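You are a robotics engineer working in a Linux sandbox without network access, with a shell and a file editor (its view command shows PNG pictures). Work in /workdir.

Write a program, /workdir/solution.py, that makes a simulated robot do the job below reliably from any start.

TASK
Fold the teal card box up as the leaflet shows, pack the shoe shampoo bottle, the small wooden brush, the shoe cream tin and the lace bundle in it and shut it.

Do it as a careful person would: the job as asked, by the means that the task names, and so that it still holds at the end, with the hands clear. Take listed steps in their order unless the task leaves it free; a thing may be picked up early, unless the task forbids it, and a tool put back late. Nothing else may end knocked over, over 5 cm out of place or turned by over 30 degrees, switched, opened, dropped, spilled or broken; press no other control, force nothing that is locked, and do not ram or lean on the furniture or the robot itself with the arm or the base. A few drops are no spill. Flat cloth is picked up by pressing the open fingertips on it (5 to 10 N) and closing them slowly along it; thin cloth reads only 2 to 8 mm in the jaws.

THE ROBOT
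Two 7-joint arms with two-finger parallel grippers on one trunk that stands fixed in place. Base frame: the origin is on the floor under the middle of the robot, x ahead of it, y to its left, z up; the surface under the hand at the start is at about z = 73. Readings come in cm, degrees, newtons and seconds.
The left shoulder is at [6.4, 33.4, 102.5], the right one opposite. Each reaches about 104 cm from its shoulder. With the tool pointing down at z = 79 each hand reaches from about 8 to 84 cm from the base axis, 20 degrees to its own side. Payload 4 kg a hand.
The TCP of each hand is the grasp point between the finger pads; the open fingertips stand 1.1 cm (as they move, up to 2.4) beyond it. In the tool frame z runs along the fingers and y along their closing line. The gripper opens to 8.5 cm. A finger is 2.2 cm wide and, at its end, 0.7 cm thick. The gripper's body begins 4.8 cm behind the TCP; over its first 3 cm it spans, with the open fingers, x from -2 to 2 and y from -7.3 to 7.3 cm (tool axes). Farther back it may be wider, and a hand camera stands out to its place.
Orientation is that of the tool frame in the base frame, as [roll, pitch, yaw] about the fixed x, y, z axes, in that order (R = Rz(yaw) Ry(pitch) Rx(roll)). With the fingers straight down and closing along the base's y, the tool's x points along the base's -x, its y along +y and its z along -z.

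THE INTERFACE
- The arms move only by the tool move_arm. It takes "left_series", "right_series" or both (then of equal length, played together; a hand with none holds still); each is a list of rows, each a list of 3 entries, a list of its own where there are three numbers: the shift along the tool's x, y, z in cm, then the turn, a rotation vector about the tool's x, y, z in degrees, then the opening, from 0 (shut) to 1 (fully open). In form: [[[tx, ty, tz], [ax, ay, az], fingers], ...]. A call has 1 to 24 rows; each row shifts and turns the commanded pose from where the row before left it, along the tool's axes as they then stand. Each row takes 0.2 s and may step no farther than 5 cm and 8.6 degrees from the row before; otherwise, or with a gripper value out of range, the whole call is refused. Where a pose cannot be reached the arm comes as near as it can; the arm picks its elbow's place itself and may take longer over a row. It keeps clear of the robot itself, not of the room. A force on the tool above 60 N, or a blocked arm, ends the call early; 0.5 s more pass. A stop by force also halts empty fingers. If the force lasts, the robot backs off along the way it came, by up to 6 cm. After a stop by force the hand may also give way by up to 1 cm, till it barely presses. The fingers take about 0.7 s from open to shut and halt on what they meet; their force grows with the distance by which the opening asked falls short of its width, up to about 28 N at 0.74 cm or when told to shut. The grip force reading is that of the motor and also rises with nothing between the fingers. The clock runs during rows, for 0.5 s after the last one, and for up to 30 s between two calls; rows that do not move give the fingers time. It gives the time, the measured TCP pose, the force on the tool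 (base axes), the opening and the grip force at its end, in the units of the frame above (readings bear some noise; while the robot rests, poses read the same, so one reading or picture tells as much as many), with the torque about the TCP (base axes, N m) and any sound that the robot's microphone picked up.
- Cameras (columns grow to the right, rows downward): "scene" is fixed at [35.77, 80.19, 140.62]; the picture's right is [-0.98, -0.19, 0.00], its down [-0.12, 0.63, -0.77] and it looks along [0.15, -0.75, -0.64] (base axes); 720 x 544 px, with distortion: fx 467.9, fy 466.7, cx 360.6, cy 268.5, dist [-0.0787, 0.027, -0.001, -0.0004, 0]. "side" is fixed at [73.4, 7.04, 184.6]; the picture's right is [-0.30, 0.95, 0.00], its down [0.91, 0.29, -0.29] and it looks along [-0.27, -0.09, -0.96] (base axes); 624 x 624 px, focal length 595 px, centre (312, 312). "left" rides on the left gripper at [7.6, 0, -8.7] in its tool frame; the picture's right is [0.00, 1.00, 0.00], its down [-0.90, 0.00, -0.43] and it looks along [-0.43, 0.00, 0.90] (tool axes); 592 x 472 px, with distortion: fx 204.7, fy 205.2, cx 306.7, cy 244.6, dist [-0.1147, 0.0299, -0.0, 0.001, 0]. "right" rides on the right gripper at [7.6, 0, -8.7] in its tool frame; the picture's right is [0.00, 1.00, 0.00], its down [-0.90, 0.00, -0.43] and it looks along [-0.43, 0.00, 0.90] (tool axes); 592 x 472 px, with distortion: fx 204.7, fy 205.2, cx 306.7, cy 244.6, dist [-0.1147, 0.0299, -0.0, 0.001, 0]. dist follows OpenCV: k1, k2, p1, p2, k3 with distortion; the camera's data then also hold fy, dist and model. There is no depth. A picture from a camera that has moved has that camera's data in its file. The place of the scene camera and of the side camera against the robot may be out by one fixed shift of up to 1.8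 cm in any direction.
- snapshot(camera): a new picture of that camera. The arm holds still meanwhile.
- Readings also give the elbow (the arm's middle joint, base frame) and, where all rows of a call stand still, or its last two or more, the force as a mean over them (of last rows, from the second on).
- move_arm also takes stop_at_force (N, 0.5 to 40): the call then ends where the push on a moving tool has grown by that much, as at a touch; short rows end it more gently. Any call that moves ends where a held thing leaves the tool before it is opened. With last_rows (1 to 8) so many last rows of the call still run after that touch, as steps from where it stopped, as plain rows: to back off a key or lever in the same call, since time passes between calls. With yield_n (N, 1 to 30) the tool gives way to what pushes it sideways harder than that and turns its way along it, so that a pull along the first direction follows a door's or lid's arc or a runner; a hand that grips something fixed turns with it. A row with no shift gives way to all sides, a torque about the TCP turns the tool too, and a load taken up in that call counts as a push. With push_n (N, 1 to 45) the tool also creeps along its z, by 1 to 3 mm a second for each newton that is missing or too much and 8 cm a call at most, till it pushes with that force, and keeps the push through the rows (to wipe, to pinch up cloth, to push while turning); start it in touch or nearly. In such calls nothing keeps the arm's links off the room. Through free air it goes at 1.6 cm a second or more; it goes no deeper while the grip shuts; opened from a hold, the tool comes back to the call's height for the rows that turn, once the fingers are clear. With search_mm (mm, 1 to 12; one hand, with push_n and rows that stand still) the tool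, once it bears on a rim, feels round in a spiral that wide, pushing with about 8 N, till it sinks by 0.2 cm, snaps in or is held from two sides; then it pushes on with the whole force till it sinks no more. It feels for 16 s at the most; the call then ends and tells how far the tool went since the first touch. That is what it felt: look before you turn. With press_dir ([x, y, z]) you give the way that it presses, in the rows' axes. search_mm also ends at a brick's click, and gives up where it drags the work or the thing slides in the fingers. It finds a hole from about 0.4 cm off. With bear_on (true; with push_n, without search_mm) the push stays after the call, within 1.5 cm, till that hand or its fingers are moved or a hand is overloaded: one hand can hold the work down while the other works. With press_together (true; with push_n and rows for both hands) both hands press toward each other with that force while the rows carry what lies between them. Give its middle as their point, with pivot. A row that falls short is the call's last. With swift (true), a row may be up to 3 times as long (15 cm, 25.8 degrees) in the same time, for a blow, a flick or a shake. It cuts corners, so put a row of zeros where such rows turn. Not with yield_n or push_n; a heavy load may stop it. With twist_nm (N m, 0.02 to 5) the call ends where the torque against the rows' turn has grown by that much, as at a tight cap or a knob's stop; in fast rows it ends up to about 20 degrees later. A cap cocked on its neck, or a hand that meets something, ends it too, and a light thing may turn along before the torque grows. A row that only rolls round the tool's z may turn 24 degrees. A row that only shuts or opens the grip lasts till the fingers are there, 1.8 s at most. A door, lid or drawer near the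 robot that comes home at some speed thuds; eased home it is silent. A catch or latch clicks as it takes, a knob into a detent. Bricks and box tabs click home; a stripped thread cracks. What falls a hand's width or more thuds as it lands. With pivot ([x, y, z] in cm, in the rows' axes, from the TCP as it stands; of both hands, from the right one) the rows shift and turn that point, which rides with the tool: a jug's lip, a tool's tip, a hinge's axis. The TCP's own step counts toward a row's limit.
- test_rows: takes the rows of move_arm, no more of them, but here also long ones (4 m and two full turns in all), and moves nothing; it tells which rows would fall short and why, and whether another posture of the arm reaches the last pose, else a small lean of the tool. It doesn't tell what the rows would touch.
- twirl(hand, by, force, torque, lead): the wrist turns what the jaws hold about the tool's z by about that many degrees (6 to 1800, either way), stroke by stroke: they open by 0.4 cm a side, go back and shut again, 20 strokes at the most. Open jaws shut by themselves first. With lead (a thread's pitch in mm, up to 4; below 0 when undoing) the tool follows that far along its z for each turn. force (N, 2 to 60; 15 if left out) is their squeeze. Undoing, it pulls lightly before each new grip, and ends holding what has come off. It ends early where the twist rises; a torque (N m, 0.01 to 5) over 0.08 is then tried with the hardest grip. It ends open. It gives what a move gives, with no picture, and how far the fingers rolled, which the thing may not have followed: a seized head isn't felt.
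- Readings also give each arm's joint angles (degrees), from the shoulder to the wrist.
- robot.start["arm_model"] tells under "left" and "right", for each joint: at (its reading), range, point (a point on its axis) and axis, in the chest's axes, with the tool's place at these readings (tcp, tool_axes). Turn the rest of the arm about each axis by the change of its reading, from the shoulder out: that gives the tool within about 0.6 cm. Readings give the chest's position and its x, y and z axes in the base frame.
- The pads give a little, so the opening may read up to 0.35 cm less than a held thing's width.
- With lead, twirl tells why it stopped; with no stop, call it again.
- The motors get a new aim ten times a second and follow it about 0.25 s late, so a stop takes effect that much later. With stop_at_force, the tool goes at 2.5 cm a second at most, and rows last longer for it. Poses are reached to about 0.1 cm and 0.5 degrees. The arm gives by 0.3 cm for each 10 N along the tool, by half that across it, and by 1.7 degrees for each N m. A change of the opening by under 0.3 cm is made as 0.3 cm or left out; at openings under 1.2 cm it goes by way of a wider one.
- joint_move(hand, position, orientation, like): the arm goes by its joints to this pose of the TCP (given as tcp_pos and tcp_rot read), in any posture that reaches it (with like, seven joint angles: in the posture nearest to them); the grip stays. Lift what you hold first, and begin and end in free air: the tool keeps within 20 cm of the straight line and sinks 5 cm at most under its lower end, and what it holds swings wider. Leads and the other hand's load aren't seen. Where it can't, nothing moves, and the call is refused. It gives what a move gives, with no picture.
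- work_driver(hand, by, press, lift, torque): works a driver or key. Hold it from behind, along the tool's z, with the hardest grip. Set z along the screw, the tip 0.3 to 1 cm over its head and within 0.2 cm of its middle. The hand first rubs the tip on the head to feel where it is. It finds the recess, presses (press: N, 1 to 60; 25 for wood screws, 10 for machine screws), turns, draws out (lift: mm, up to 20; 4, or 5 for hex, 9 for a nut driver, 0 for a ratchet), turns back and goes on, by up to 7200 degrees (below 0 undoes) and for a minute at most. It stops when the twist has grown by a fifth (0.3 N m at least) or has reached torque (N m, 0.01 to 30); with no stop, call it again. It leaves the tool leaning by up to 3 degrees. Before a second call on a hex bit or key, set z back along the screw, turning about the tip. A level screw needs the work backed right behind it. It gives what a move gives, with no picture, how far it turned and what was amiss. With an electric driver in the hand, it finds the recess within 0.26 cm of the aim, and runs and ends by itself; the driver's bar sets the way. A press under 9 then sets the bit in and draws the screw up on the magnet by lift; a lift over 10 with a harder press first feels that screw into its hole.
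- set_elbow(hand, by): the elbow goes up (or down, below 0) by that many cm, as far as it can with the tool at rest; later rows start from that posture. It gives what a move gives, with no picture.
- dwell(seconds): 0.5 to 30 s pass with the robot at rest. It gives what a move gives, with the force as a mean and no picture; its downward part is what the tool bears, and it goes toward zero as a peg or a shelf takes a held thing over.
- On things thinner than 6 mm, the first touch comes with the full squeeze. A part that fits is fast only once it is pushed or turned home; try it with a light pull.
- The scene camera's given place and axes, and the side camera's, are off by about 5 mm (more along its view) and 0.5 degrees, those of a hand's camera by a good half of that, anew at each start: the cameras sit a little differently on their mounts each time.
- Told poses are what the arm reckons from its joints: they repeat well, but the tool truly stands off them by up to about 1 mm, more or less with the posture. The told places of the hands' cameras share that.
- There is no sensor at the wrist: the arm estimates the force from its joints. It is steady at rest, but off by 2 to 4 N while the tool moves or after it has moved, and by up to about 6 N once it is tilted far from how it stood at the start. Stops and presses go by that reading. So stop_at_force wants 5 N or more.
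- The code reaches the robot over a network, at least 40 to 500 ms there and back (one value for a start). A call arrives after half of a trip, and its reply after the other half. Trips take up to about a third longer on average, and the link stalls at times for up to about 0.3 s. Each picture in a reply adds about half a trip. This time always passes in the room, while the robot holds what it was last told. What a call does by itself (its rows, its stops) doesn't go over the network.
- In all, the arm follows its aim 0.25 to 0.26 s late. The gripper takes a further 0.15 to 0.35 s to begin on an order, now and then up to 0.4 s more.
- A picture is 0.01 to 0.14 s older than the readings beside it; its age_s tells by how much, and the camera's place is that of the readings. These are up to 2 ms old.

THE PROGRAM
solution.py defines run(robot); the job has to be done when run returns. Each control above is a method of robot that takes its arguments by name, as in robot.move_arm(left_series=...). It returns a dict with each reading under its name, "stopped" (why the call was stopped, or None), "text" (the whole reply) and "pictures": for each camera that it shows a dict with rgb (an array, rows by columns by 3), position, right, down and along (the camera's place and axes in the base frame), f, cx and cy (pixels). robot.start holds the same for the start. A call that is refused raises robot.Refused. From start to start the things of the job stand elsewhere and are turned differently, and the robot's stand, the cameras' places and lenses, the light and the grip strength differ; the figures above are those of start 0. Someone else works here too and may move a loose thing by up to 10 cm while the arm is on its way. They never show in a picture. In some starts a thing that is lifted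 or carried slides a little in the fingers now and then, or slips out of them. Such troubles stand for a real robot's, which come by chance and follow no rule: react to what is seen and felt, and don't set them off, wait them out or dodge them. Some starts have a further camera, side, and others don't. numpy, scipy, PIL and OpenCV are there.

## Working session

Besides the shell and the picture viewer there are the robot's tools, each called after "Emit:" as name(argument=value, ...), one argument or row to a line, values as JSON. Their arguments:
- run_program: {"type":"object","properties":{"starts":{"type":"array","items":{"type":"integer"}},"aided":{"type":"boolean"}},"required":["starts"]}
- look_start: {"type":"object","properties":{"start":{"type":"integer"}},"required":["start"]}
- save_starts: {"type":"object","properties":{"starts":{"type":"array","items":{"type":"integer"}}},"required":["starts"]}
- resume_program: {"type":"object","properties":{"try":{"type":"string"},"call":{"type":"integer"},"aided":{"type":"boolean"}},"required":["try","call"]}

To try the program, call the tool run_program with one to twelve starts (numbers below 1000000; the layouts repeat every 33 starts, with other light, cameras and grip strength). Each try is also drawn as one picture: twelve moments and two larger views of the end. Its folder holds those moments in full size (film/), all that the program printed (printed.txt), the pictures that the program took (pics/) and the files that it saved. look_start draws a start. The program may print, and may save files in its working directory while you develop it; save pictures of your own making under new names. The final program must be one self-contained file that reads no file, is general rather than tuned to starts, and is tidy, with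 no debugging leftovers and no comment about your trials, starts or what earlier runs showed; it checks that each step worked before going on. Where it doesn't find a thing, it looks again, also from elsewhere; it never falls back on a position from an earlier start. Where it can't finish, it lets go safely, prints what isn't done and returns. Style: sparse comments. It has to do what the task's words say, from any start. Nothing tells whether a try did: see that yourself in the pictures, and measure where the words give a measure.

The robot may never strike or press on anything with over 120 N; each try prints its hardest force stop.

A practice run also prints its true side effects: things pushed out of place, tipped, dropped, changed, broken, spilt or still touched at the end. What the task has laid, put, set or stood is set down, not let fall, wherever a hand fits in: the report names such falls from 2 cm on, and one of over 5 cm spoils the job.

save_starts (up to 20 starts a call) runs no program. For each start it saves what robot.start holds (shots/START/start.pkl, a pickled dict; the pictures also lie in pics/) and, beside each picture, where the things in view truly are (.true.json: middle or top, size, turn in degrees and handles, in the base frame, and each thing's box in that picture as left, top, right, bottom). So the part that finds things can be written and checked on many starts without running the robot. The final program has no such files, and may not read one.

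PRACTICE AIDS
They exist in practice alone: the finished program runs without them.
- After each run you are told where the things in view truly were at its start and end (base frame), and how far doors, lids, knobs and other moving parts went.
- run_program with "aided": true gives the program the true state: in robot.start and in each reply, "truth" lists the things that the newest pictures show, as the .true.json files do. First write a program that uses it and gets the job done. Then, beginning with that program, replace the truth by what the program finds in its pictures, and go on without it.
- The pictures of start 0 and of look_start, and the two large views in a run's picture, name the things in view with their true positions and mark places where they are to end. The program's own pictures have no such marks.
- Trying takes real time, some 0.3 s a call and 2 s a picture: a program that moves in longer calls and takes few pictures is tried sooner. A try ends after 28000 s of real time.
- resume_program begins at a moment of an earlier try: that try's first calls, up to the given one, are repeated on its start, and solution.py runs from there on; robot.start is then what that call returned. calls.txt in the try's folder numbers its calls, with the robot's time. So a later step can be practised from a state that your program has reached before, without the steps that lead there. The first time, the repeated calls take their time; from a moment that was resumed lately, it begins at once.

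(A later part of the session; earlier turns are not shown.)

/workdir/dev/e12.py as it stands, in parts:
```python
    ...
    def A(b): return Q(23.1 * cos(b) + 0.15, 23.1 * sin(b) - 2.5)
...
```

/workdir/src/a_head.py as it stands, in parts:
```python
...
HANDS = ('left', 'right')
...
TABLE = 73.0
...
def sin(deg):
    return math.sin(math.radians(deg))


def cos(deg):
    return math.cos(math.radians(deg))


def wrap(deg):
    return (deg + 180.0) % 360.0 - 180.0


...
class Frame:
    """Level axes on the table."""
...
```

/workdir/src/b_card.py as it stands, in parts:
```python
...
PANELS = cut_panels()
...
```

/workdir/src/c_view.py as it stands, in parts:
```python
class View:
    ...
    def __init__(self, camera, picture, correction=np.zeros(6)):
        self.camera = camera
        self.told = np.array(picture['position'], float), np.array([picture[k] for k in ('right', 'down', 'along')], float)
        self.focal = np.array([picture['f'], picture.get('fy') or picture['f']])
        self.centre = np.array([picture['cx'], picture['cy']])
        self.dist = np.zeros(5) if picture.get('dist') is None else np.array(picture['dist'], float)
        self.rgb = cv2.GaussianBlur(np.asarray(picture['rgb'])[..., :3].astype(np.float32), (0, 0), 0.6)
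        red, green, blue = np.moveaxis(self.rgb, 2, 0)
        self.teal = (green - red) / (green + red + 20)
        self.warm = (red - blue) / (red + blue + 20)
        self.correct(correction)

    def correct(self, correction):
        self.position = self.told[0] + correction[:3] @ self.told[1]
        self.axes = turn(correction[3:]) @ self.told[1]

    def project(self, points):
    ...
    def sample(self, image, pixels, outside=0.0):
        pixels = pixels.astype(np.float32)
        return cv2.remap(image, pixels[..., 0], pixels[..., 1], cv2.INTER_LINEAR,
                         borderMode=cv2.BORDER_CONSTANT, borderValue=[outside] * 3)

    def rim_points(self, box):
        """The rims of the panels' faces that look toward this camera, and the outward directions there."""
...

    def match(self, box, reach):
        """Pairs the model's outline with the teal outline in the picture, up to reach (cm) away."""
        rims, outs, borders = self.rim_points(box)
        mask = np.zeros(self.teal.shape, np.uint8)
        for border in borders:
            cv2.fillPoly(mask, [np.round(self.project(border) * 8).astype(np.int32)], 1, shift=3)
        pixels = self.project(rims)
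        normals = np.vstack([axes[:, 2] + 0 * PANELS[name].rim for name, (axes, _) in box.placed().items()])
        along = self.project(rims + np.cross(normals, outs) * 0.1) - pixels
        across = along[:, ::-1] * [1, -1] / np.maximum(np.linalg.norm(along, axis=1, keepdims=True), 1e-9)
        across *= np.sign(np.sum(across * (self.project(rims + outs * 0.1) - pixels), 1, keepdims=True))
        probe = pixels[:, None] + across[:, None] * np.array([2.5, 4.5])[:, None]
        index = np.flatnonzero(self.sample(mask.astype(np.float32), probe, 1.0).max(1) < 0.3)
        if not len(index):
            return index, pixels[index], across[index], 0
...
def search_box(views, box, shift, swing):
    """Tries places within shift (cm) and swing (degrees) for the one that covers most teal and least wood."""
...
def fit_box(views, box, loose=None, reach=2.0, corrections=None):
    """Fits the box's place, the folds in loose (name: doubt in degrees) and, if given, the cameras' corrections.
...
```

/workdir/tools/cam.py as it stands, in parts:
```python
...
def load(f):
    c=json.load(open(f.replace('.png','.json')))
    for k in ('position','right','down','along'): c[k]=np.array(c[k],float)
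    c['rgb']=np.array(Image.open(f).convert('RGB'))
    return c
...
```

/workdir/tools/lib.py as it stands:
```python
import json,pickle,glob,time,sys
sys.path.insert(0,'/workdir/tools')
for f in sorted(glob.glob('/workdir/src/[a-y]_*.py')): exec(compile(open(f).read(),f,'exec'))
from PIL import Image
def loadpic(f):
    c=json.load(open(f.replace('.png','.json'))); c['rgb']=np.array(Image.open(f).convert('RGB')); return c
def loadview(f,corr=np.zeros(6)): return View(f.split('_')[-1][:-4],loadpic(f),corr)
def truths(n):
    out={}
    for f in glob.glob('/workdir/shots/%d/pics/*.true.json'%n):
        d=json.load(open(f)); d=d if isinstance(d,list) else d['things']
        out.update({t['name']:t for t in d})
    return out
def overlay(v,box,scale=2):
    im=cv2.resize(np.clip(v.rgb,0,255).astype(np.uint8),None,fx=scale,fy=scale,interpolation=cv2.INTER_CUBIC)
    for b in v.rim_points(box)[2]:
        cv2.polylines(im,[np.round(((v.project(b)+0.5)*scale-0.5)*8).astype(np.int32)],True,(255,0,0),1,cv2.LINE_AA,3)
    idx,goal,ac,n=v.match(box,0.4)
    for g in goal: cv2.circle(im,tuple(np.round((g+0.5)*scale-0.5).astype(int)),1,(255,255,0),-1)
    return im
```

```bash
cd /workdir
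cat > /tmp/t3.py <<'E'
exec(open('/workdir/tools/lib.py').read())
ims=[]
for n in (0,15,21):
    v=loadview('shots/%d/pics/000_side.png'%n) if n!=0 else loadview('shots/0/pics/000_scene.png')
    X,Y=np.meshgrid(np.arange(-15,100,.2),np.arange(80,-60,-.2))
    im=np.clip(v.sample(v.rgb,v.project(np.stack([X,Y,0*X+73.5],-1))),0,255).astype(np.uint8)
    for x in range(-10,100,10): cv2.line(im,(int((x+15)/.2),0),(int((x+15)/.2),699),(255,255,0) if x else (255,0,0),1)
    for y in range(-50,80,10): cv2.line(im,(0,int((80-y)/.2)),(20,int((80-y)/.2)),(255,255,0) if y else (255,0,0),2)
    ims.append(im)
Image.fromarray(np.hstack(ims)).save('view/s.png')
E
python3 /tmp/t3.py; grep -v '^ *!' runs/026_start1/printed.txt | cut -c1-120 | head -24; grep -E 'edge|up|rest|pinch' runs/033_start1/printed.txt | cut -c1-120 | head -22; grep -v '^ *!' runs/027_start1/printed.txt | cut -c1-130 | head -16
```

```text
over t75 RS=140 rfe=-10 rbe=-10 l(-4.73 1.15 3.12|4 1 9|w2.5) [56.4 19.3 73.1 y2 t0]
over t77 RS=143 rfe=-18 rbe=-18 l(-4.87 1.16 2.92|1 2 12|w2.5) [56.4 19.3 73.1 y2 t0]
held t84 RS=144 rfe=-20 rbe=-20 l(-4.88 1.16 2.90|2 1 9|w2.5) [56.4 19.3 73.1 y2 t0]
rest t87 RS=85 rfe=-8 rbe=-8 l(0.09 1.10 9.68|0 -1 1|w2.5) [56.4 19.3 73.1 y2 t0]
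hold t94 RS=85 rfe=-8 rbe=-8 r(0.18 -1.23 0.88|-11 -13 47|w0.0) [56.5 18.9 73.1 y2 t0]
edge t101 LS=1 RS=85 rfe=-8 rbe=-8 l(5.50 -1.23 -0.46|14 -1 1|w0.0) [57.7 19.1 73.1 y2 t0]
edge t103 LS=1 RS=85 rfe=-8 rbe=-8 l(5.28 -1.22 -0.41|18 -2 1|w0.0) [57.9 19.1 73.1 y2 t0]
up t106 LS=34 RS=85 rfe=-8 rbe=-8 l(3.96 -1.23 2.90|19 -2 8|w0.0) [58.0 19.1 73.1 y2 t0]
rest t111 LS=12 RS=85 rfe=-8 rbe=-8 l(3.43 -1.10 -0.02|0 -2 5|w6.5) [58.0 19.1 73.1 y2 t0]
up2 t114 LS=59 RS=85 rfe=-8 rbe=-8 l(-0.49 -1.02 2.76|7 0 5|w6.5) [58.0 19.1 73.1 y2 t0]
pinch t116 LS=88 RS=85 rfe=-8 rbe=-8 l(0.01 -1.07 2.90|-2 1 1|w0.3) [58.0 19.1 73.1 y2 t0]
over t121 LS=145 RS=85 lfe=-21 rfe=-8 lbe=-20 rbe=-8 l(-4.94 -1.07 2.69|11 -2 13|w2.6) [58.0 19.1 73.1 y2 t0]
held t129 LS=148 RS=85 lfe=-34 rfe=-8 lbe=-34 rbe=-8 l(-5.09 -1.06 2.49|8 -2 9|w2.6) [58.1 19.1 73.1 y2 t0]
rest t131 LS=87 RS=85 lfe=-16 rfe=-8 lbe=-16 rbe=-8 l(0.02 -1.08 9.45|-0 -0 1|w2.5) [58.1 19.1 73.1 y2 t0]
ear t165 RS=85 lfe=-16 rfe=-8 rbe=84 l(6.46 9.34 10.03|2 -1 -0|w3.0) [56.9 17.7 73.2 y1 t0]
ear t191 LS=87 RS=86 lfe=-16 rfe=84 rbe=84 l(6.35 -9.25 9.87|0 2 1|w3.0) [56.7 17.7 73.2 y2 t0]
ear t222 LS=85 lfe=-16 rfe=84 lbe=84 rbe=84 l(-6.66 9.32 9.88|-1 -1 -1|w3.0) [56.7 17.7 73.2 y2 t0]
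ear t248 LS=85 RS=86 lfe=84 rfe=84 lbe=84 rbe=84 l(-6.58 -9.12 9.86|-0 -1 0|w3.0) [57.0 17.8 73.2 y1 t0]
end t249 LS=85 RS=86 lfe=84 rfe=84 lbe=84 rbe=84 [56.9 17.8 73.2 y1 t0]
hold t260 LS=85 RS=86 lfe=84 rfe=84 lbe=84 rbe=84 l(0.08 2.98 0.47|-7 1 27|w0.0) [56.9 17.8 73.1 y1 t0]
edge t267 LS=85 RS=86 lfe=84 rfe=84 lbe=84 rbe=84 r(6.52 0.30 0.02|20 -3 27|w0.0) [57.0 17.8 73.1 y1 t0]
up t270 LS=85 RS=86 lfe=84 rfe=84 lbe=84 rbe=84 WT=7 IW=7 r(5.64 0.06 1.46|19 -0 3|w0.0) [57.1 18.3 73.1 y0 t0]
rest t275 LS=85 RS=86 lfe=84 rfe=84 lbe=84 rbe=84 r(4.52 -0.20 0.16|6 -6 25|w6.8) [57.1 18.3 73.1 y0 t0]
up2 t278 LS=85 RS=86 lfe=84 rfe=84 lbe=84 rbe=84 WT=5 IW=6 r(1.41 0.18 1.34|20 1 3|w6.8) [57.3 19.3 73.1 y0 t0]
edge t375 rw=6 l(5.07 0.25 0.51|22 3 -0|w0.0) [54.8 8.4 73.2 y0 t0]
up t378 rw=44 l(3.74 0.25 3.44|14 4 8|w0.0) [54.8 8.4 73.2 y0 t0]
rest t383 rw=18 l(2.90 -0.10 0.55|0 -1 -0|w6.5) [54.8 8.4 73.2 y0 t0]
up2 t386 rw=59 l(-0.72 -0.12 3.25|6 -0 -0|w6.5) [54.8 8.4 73.2 y0 t0]
pinch t388 rw=88 l(0.11 -0.14 3.54|-1 -0 4|w0.3) [54.8 8.4 73.2 y0 t0]
rest t406 rw=95 l(0.05 2.46 10.10|1 0 -1|w2.5) [55.5 9.0 73.2 y2 t0]
edge t423 lw=3 rw=95 l(4.60 -0.03 0.15|12 -3 -1|w0.0) [56.2 7.9 73.2 y2 t0]
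edge t424 lw=4 rw=95 l(4.07 0.01 0.26|14 -3 0|w0.0) [56.5 7.8 73.2 y1 t0]
up t429 lw=44 rw=95 l(2.43 0.02 3.35|15 -1 6|w0.0) [56.7 7.8 73.2 y1 t0]
rest t433 lw=18 rw=95 l(2.84 0.06 0.43|-1 -0 0|w6.5) [56.7 7.8 73.2 y1 t0]
up2 t437 lw=58 rw=95 l(-0.69 0.07 3.07|7 -1 2|w6.6) [56.7 7.8 73.2 y1 t0]
pinch t439 lw=89 rw=95 l(0.09 0.09 3.17|-1 0 0|w0.3) [56.7 7.8 73.2 y1 t0]
rest t455 lw=95 rw=95 l(0.00 -2.46 10.02|-0 0 -1|w2.5) [55.6 8.3 73.2 y-1 t0]
edge t474 lw=95 rw=95 FL=4 l(5.53 -0.14 0.42|20 -2 2|w0.0) [55.2 7.2 73.1 y0 t0]
up t477 lw=95 rw=95 FL=46 l(3.99 -0.14 3.56|15 2 9|w0.0) [55.2 7.2 73.2 y0 t0]
rest t482 lw=95 rw=95 FL=19 l(3.12 -0.10 0.50|0 0 0|w6.5) [55.3 7.2 73.2 y0 t0]
up2 t486 lw=95 rw=95 FL=60 l(-0.84 -0.03 3.33|4 -2 0|w6.6) [55.3 7.2 73.2 y0 t0]
pinch t488 lw=95 rw=95 FL=89 l(0.06 -0.02 3.46|0 -1 2|w0.3) [55.3 7.2 73.2 y0 t0]
rest t512 lw=95 rw=95 FL=102 l(0.02 -0.07 10.10|-1 0 -0|w2.5) [55.5 7.5 73.2 y0 t0]
hold t261 LS=85 RS=86 lfe=84 rfe=84 lbe=84 rbe=84 l(-0.09 2.84 0.48|-8 3 29|w0.0) [56.9 17.8 73.1 y1 t0]
edge t268 LS=85 RS=86 lfe=84 rfe=84 lbe=84 rbe=84 r(6.21 0.20 0.05|18 1 -0|w0.0) [57.1 17.9 73.1 y1 t0]
up t271 LS=85 RS=86 lfe=84 rfe=84 lbe=84 rbe=84 WT=14 IW=26 r(4.73 0.20 3.80|18 -3 8|w0.0) [57.1 18.0 73.1 y1 t0]
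rest t276 LS=85 RS=86 lfe=84 rfe=84 lbe=84 rbe=84 IW=8 r(3.79 0.06 0.37|1 1 2|w6.5) [57.1 18.0 73.1 y1 t0]
up2 t280 LS=85 RS=86 lfe=84 rfe=84 lbe=84 rbe=84 WT=14 IW=48 r(-0.36 0.12 3.42|7 3 1|w6.5) [57.1 18.0 73.1 y1 t0]
pinch t282 LS=85 RS=86 lfe=84 rfe=84 lbe=84 rbe=84 FW=4 WT=12 IW=74 r(0.30 0.02 3.57|2 2 1|w0.3) [57.1 18.0 73.1 y1 t0]
lifted t285 LS=85 RS=86 lfe=84 rfe=84 lbe=84 rbe=84 FW=53 WT=2 IW=34 r(3.92 -0.01 8.14|0 1 -8|w0.3) [57.1 18.0 73.1 y1 t0]
push t290 LS=85 RS=84 lfe=91 rfe=91 lbe=84 rbe=84 FW=90 WT=12 IW=83 r(-5.54 -0.00 6.45|-0 -0 6|w2.0) [57.2 18.0 73.1 y1 t0]
rest t292 LS=85 RS=84 lfe=88 rfe=88 lbe=84 rbe=84 FW=45 WT=1 IW=41 r(2.08 0.08 12.83|-1 0 -0|w2.0) [57.2 18.0 73.1 y1 t0]
roll t303 LS=85 RS=84 lfe=90 rfe=90 lbe=84 rbe=84 FW=90 WT=8 IW=63 r(-1.64 0.05 5.97|1 2 1|w5.5) [57.2 17.9 73.1 y1 t0]
roll t306 LS=85 RS=84 lfe=90 rfe=90 lbe=84 rbe=84 FW=90 WT=10 IW=82 r(-2.07 -0.01 5.25|2 2 3|w5.0) [57.2 17.9 73.1 y1 t0]
roll t308 LS=84 RS=84 lfe=90 rfe=90 lbe=84 rbe=84 FW=90 WT=10 IW=99 r(-2.02 0.12 4.78|-0 3 3|w4.4) [57.2 18.0 73.1 y1 t0]
roll t310 LS=84 RS=84 lfe=90 rfe=90 lbe=84 rbe=84 FW=90 WT=9 IW=117 r(-1.83 0.01 3.97|2 1 6|w4.0) [57.2 18.0 73.1 y1 t0]
roll t312 LS=85 RS=85 lfe=90 rfe=90 lbe=84 rbe=84 FW=90 WT=16 IW=122 r(-1.65 0.12 3.10|3 -1 13|w3.6) [57.2 18.0 73.1 y1 t0]
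roll t314 LS=86 RS=86 lfe=90 rfe=90 lbe=84 rbe=84 FW=90 WT=28 IW=125 r(-1.06 0.14 2.80|1 -1 16|w2.5) [57.2 18.0 73.1 y1 t0]
roll t316 LS=87 RS=87 lfe=90 rfe=90 lbe=84 rbe=84 FW=90 WT=47 IW=124 r(-0.56 0.11 2.10|-0 1 8|w1.4) [57.2 18.0 73.1 y1 t0]
```

View /workdir/view/s.png

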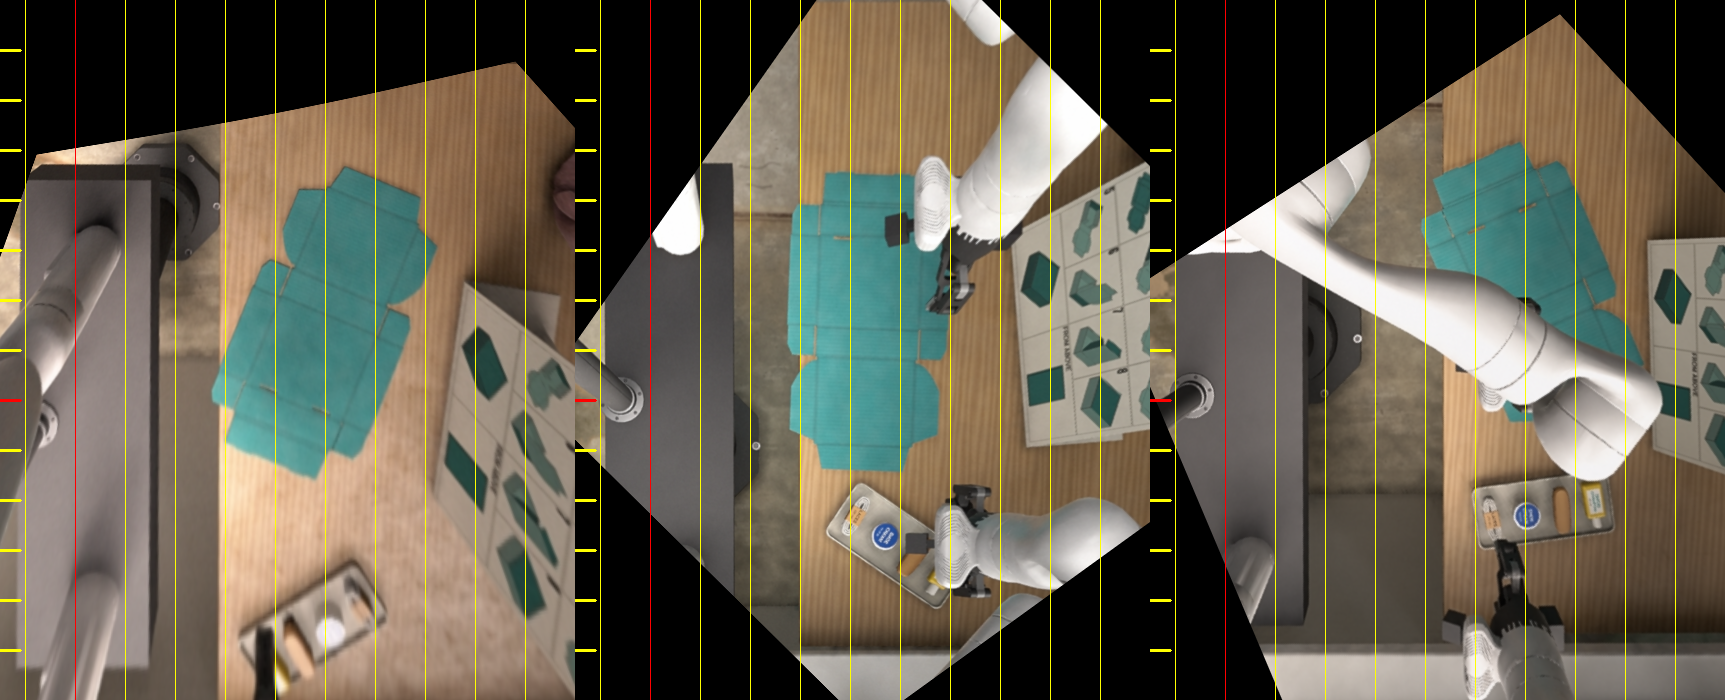

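```bash
cd /workdir; python3 -c "
import pickle
d=pickle.load(open('shots/2/start.pkl','rb'))
for h in ('left','right'):
    m=d['arm_model'][h]; print(h,[j['range'] for j in (m['joints'] if 'joints' in m else m.values()) if isinstance(j,dict)] or m.keys())
"; grep -h '  !' runs/0{2,3}*/printed.txt | cut -c1-250 | sed -E 's/[0-9.]+/N/g' | sort | uniq -c | sort -rn | head -14
cat >> src/c_view.py <<'E'
def mismatch(views, box):
    """The share of the box's picture that the model contradicts."""
    wrong = total = 0
    for view in views:
        mask = view.silhouette(view.rim_points(box)[2]) > 0
        blob = np.isin(view.blobs, np.unique(view.blobs[mask & (view.blobs > 0)]))
        wrong += np.sum(blob & ~mask) + np.sum(mask & (view.warm > 0.18))
        total += np.sum(blob | mask & (view.warm > 0.18))
    return wrong / max(total, 1)


def scan_folds(views, box, ranges):
    """Tries each named fold through its range and keeps what fits the pictures best."""
    for name, (low, high) in ranges.items():
        trials = [Box(*box.origin[:2], box.yaw, {**box.folds, name: angle})
                  for angle in [box.folds[name], *np.linspace(low, high, math.ceil((high - low) / 12) + 1)]]
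        box = min(trials, key=lambda trial: mismatch(views, trial) + (0.002 if trial is not trials[0] else 0))
    return box


def locate(views, box, loose, ranges):
    """The box near where it was, or None."""
    for shift in (0, 4, 14):
        guess = search_box(views, box, shift, 2.5 * shift) if shift else box
        if ranges:
            guess = scan_folds(views, fit_box(views, guess, loose, 1.0), ranges)
        found = fit_box(views, guess, loose)
        found.wrong = mismatch(views, found)
        if found.seen > 25 and found.share > 0.3 and found.wrong < 0.09 and found.doubt < 0.25:
            return found
    return None


def find_blank(views):
    """The flat blank anywhere on the table, or None."""
    fits = [fit_box(views, search_box(views, Box(56, 18, yaw), 32, 90)) for yaw in (0, 180)]
    best = max(fits, key=lambda box: box.seen)
    return best if best.share > 0.5 and best.seen > 80 else None


def find_edge(views):
    """The x of the table's near edge, or None."""
    xs, ys = np.arange(18, 56, 0.1), np.arange(-40, 55, 1.0)
    points = np.stack(np.broadcast_arrays(xs[:, None], ys, TABLE), -1)
    score = 0
    for view in views:
        pixels = view.project(points)
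        warm, teal = view.sample(view.warm, pixels, np.nan), view.sample(view.teal, pixels, np.nan)
        rise = np.where((teal[:-8] < 0.05) & (warm[8:] > 0.15), np.clip(warm[8:] - warm[:-8], -0.15, 0.15), 0)
        score = score + np.nan_to_num(rise).mean(1)
    return xs[score.argmax() + 4] if score.max() > 0.02 else None


def rounded_box(x, y, length, width, radius):
    """Signed distance to a rounded rectangle."""
    dx, dy = abs(x) - length / 2 + radius, abs(y) - width / 2 + radius
    return np.hypot(np.maximum(dx, 0), np.maximum(dy, 0)) + np.minimum(np.maximum(dx, dy), 0) - radius


def find_tray(views):
    """The corners of the goods' tray, or None."""
    step = 0.4
    x, y = np.meshgrid(np.arange(15, 105, step), np.arange(-70, 20, step))
    total = weight = 0
    for view in views:
        pixels = view.project(np.stack([x, y, np.full(x.shape, TABLE + 1)], -1))
        known = (view.sample(view.rgb, pixels).sum(2) > 170) * view.bare(pixels) * (view.sample(view.teal, pixels) < 0.1)
        total = total + known * np.clip((view.sample(view.warm, pixels) - 0.17) / 0.08, -1, 1)
        weight = weight + known
    wood = (total / np.maximum(weight, 1)).astype(np.float32)
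    u, v = np.meshgrid(*[np.arange(-45, 46) * step] * 2)
    best = []
    for yaw in range(0, 180, 4):
        depth = rounded_box(u * cos(yaw) + v * sin(yaw), v * cos(yaw) - u * sin(yaw), 27.5, 12.5, 1.5)
        outer, inner = abs(depth - 1.2) < 0.8, abs(depth + 0.9) < 0.6
        score = cv2.filter2D(wood, -1, (outer / outer.sum() - inner / inner.sum()).astype(np.float32),
                             borderType=cv2.BORDER_CONSTANT)
        best.append((score.max(), x.flat[score.argmax()], y.flat[score.argmax()], yaw))
    if max(best)[0] < 1.0:
        return None
    return Frame(*max(best)[1:])


E
python3 - <<'E'
s=open('/workdir/src/c_view.py').read()
s=s.replace('''        mask = np.zeros(self.teal.shape, np.uint8)
        for border in borders:
            cv2.fillPoly(mask, [np.round(self.project(border) * 8).astype(np.int32)], 1, shift=3)
        pixels''','''        mask = self.silhouette(borders)
        pixels''')
s=s.replace('''    def match(self, box, reach):''','''    def silhouette(self, borders):
        mask = np.zeros(self.teal.shape, np.uint8)
        for border in borders:
            cv2.fillPoly(mask, [np.round(self.project(border) * 8).astype(np.int32)], 1, shift=3)
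        return mask

    def bare(self, pixels):
        """Whether these pixels are clear of the hand that carries the camera."""
        slope = (pixels - self.centre) / self.focal
        return (slope[..., 1] < 0.12 + 0.6 * np.maximum(abs(slope[..., 0]) - 0.6, 0)) | (self.camera not in HANDS)

    def match(self, box, reach):''')
s=s.replace('''        self.correct(correction)

''','''        self.blobs = cv2.connectedComponents((self.teal > 0.1).astype(np.uint8))[1]
        self.correct(correction)

''')
s=s.replace('"""The corners of the goods\' tray, or None."""','"""Axes on the goods\' tray, x along it, or None."""')
open('/workdir/src/c_view.py','w').write(s)
E
cat > /tmp/t4.py <<'E'
exec(open('/workdir/tools/lib.py').read())
for n in range(33):
    T=truths(n); b=T['teal card box']; tr=T.get('cream goods tray')
    vs=[loadview('shots/%d/pics/000_%s.png'%(n,c)) for c in ('left','right')]
    t=time.time(); B=find_blank(vs); F=find_tray(vs); e=find_edge(vs)
    print(n,'%.1f'%e,B and '%.1f %.1f %.1f mm %.3f'%(*(B.origin[:2]-b['centre'][:2]),wrap(B.yaw-b['yaw']),mismatch(vs,B)),F and tr and 'tray %.1f %.1f %.0f'%(*(F.origin[:2]-tr['centre'][:2]),wrap(2*(F.yaw-tr['yaw']-90))/2),'%.1fs'%(time.time()-t), end=' | ' if n%2==0 else '\n')
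E
python3 /tmp/t4.py
```

```text
left dict_keys(['at', 'range', 'point', 'axis', 'slides', 'tcp', 'tool_axes'])
right dict_keys(['at', 'range', 'point', 'axis', 'slides', 'tcp', 'tool_axes'])
     30   ! N stops so far: N, the hardest at N N
      6   ! N stopped in row N (right hand): the held thing left the tool; the commanded pose is now the measured one
      4   ! N right hand out of reach, approached as far as the arm can: row N (row N: the arm would meet the other arm; short by N cm and N degrees)
      4   ! N left hand out of reach, approached as far as the arm can: row N (row N: the arm would meet the other arm; short by N cm and N degrees)
      3   ! N stopped in row N (right hand): the arm was blocked; the commanded pose is now the measured one
      3   ! N stopped in row N (left hand): the force on the tool passed its limit at N N (the readings are from after the stop); the commanded pose is now the measured one
      2   ! N right hand out of reach, approached as far as the arm can: row N (row N: joint N at its end (N is at the shoulder); short by N cm and N degrees)
      1   ! N stopped in row N (left hand): the held thing left the tool; the commanded pose is now the measured one
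      1   ! N heard: click, click
0 29.1 -0.1 0.1 -0.0 mm 0.005 tray -0.4 -0.2 0 0.9s | 1 44.2 -0.2 0.1 -0.5 mm 0.017 None 0.9s
2 43.5 None None 0.9s | 3 29.4 0.0 -0.0 0.3 mm 0.003 tray -0.4 0.2 -2 0.9s
4 34.2 -0.1 -0.0 -0.2 mm 0.002 tray 0.2 0.2 0 0.9s | 5 29.0 None tray 0.0 0.3 2 1.0s
6 39.2 -0.2 -0.5 0.1 mm 0.003 tray -0.2 -0.4 0 1.0s | 7 39.3 -0.2 -0.5 -0.5 mm 0.007 tray -0.3 -0.4 1 0.9s
8 44.1 -0.5 0.2 0.0 mm 0.008 None 0.8s | 9 39.4 None None 0.8s
10 39.2 -0.2 -0.1 0.3 mm 0.011 None 0.9s | 11 34.4 -0.0 -0.2 -0.3 mm 0.004 tray -0.2 0.1 -1 0.9s
12 39.4 -0.3 0.4 0.2 mm 0.022 None 0.9s | 13 34.3 -0.1 -0.1 -0.0 mm 0.003 tray -0.1 0.0 2 0.9s
14 44.0 -0.1 -0.3 0.1 mm 0.005 None 0.9s | 15 28.8 -0.5 -0.1 -0.1 mm 0.011 tray -0.3 0.0 -1 0.9s
16 39.3 -0.0 -0.2 0.2 mm 0.009 None 0.9s | 17 39.5 0.1 0.0 -0.6 mm 0.004 None 0.9s
18 39.6 -0.5 0.2 0.3 mm 0.011 None 0.9s | 19 39.6 0.1 0.7 0.4 mm 0.008 tray -0.1 0.7 1 0.9s
20 44.6 None None 1.0s | 21 43.8 -0.3 0.4 0.3 mm 0.009 None 1.0s
22 34.2 None None 0.9s | 23 43.4 -0.6 -0.0 0.2 mm 0.020 None 0.9s
24 33.9 -0.4 0.0 0.4 mm 0.006 None 0.8s | 25 29.3 -0.3 0.0 -0.6 mm 0.006 None 0.9s
26 44.4 -0.1 -0.3 -0.8 mm 0.003 None 0.9s | 27 44.0 None None 0.9s
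28 29.4 None None 0.9s | 29 38.9 -0.0 -0.1 0.2 mm 0.012 tray -0.6 -0.2 -1 0.8s
30 39.0 -0.2 -0.0 -0.5 mm 0.004 None 0.8s | 31 38.9 -0.5 -0.1 0.1 mm 0.004 None 0.8s
32 39.3 -0.3 -0.4 -0.0 mm 0.007 None 0.9s | 
```

```bash
cd /workdir; python3 -c "
import pickle
d=pickle.load(open('shots/2/start.pkl','rb'))
for h in ('left','right'): print(h,d['arm_model'][h]['range'])
"; cat > /tmp/t4.py <<'E'
exec(open('/workdir/tools/lib.py').read())
for n in (2,5,9,20,22,27,28):
    T=truths(n); b=T['teal card box']
    vs=[loadview('shots/%d/pics/000_%s.png'%(n,c)) for c in ('left','right')]
    for yaw in (0,180):
        s=search_box(vs,Box(56,18,yaw),32,90); B=fit_box(vs,s)
        print(n,(s.origin[:2]-b['centre'][:2]).round(1),round(wrap(s.yaw-b['yaw'])),(B.origin[:2]-b['centre'][:2]).round(1),'%.0f %.2f %.3f'%(B.seen,B.share,mismatch(vs,B)),end=' | ')
    print()
ims=[]
for n in (1,8,10,16,17,24,25,30,31,32):
    v=loadview('shots/%d/pics/000_right.png'%n)
    x,y=np.meshgrid(np.arange(25,95,.4),np.arange(20,-60,-.4))
    px=v.project(np.stack([x,y,0*x+74],-1))
    im=v.sample(v.rgb,px)*(0.5+0.5*v.bare(px))[...,None]; w=np.clip(v.sample(v.warm,px)*500+50,0,255)
    ims.append(np.vstack([im,np.dstack([w]*3)]))
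Image.fromarray(np.clip(np.hstack(ims),0,255).astype(np.uint8)).save('view/s.png')
E
python3 /tmp/t4.py
```

```text
left [[-175.0, 175.0], [-126.0, 126.0], [-175.0, 175.0], [2.0, 145.0], [-175.0, 175.0], [-117.0, 117.0], [-175.0, 175.0]]
right [[-175.0, 175.0], [-126.0, 126.0], [-175.0, 175.0], [2.0, 145.0], [-175.0, 175.0], [-117.0, 117.0], [-175.0, 175.0]]
2 [-10.2 -13.1] -179 [ -9.4 -13.6] 65 0.17 0.062 | 2 [-0.4 -0.9] 1 [-0.1 -0.5] 146 0.39 0.010 | 
5 [  3.6 -15.2] -179 [  3.7 -14.9] 50 0.19 0.082 | 5 [-0.4 -0.2] 1 [-0.4  0.7] 116 0.43 0.032 | 
9 [-0.5 -0.9] 0 [-0.2 -0.6] 125 0.45 0.016 | 9 [-8.5 12.6] 178 [-8.2 13.5] 62 0.22 0.080 | 
20 [ -7.8 -14.2] 179 [ -8.2 -13.7] 66 0.19 0.050 | 20 [-0.5 -0.4] -1 [0.3 0.1] 164 0.47 0.023 | 
22 [ -3.1 -15.8] 179 [ -4.2 -15.5] 56 0.19 0.082 | 22 [ 0.1 -0.6] 0 [-0.6  0. ] 127 0.42 0.019 | 
27 [ -8.5 -13.4] 178 [ -9.4 -13. ] 54 0.21 0.050 | 27 [-0.5  0.1] 1 [-0.4  0.4] 114 0.45 0.016 | 
28 [  3.5 -15.8] 180 [  2.7 -16.3] 56 0.22 0.086 | 28 [ 0.5 -0.5] 0 [ 0.1 -0.3] 118 0.46 0.011 | 
```

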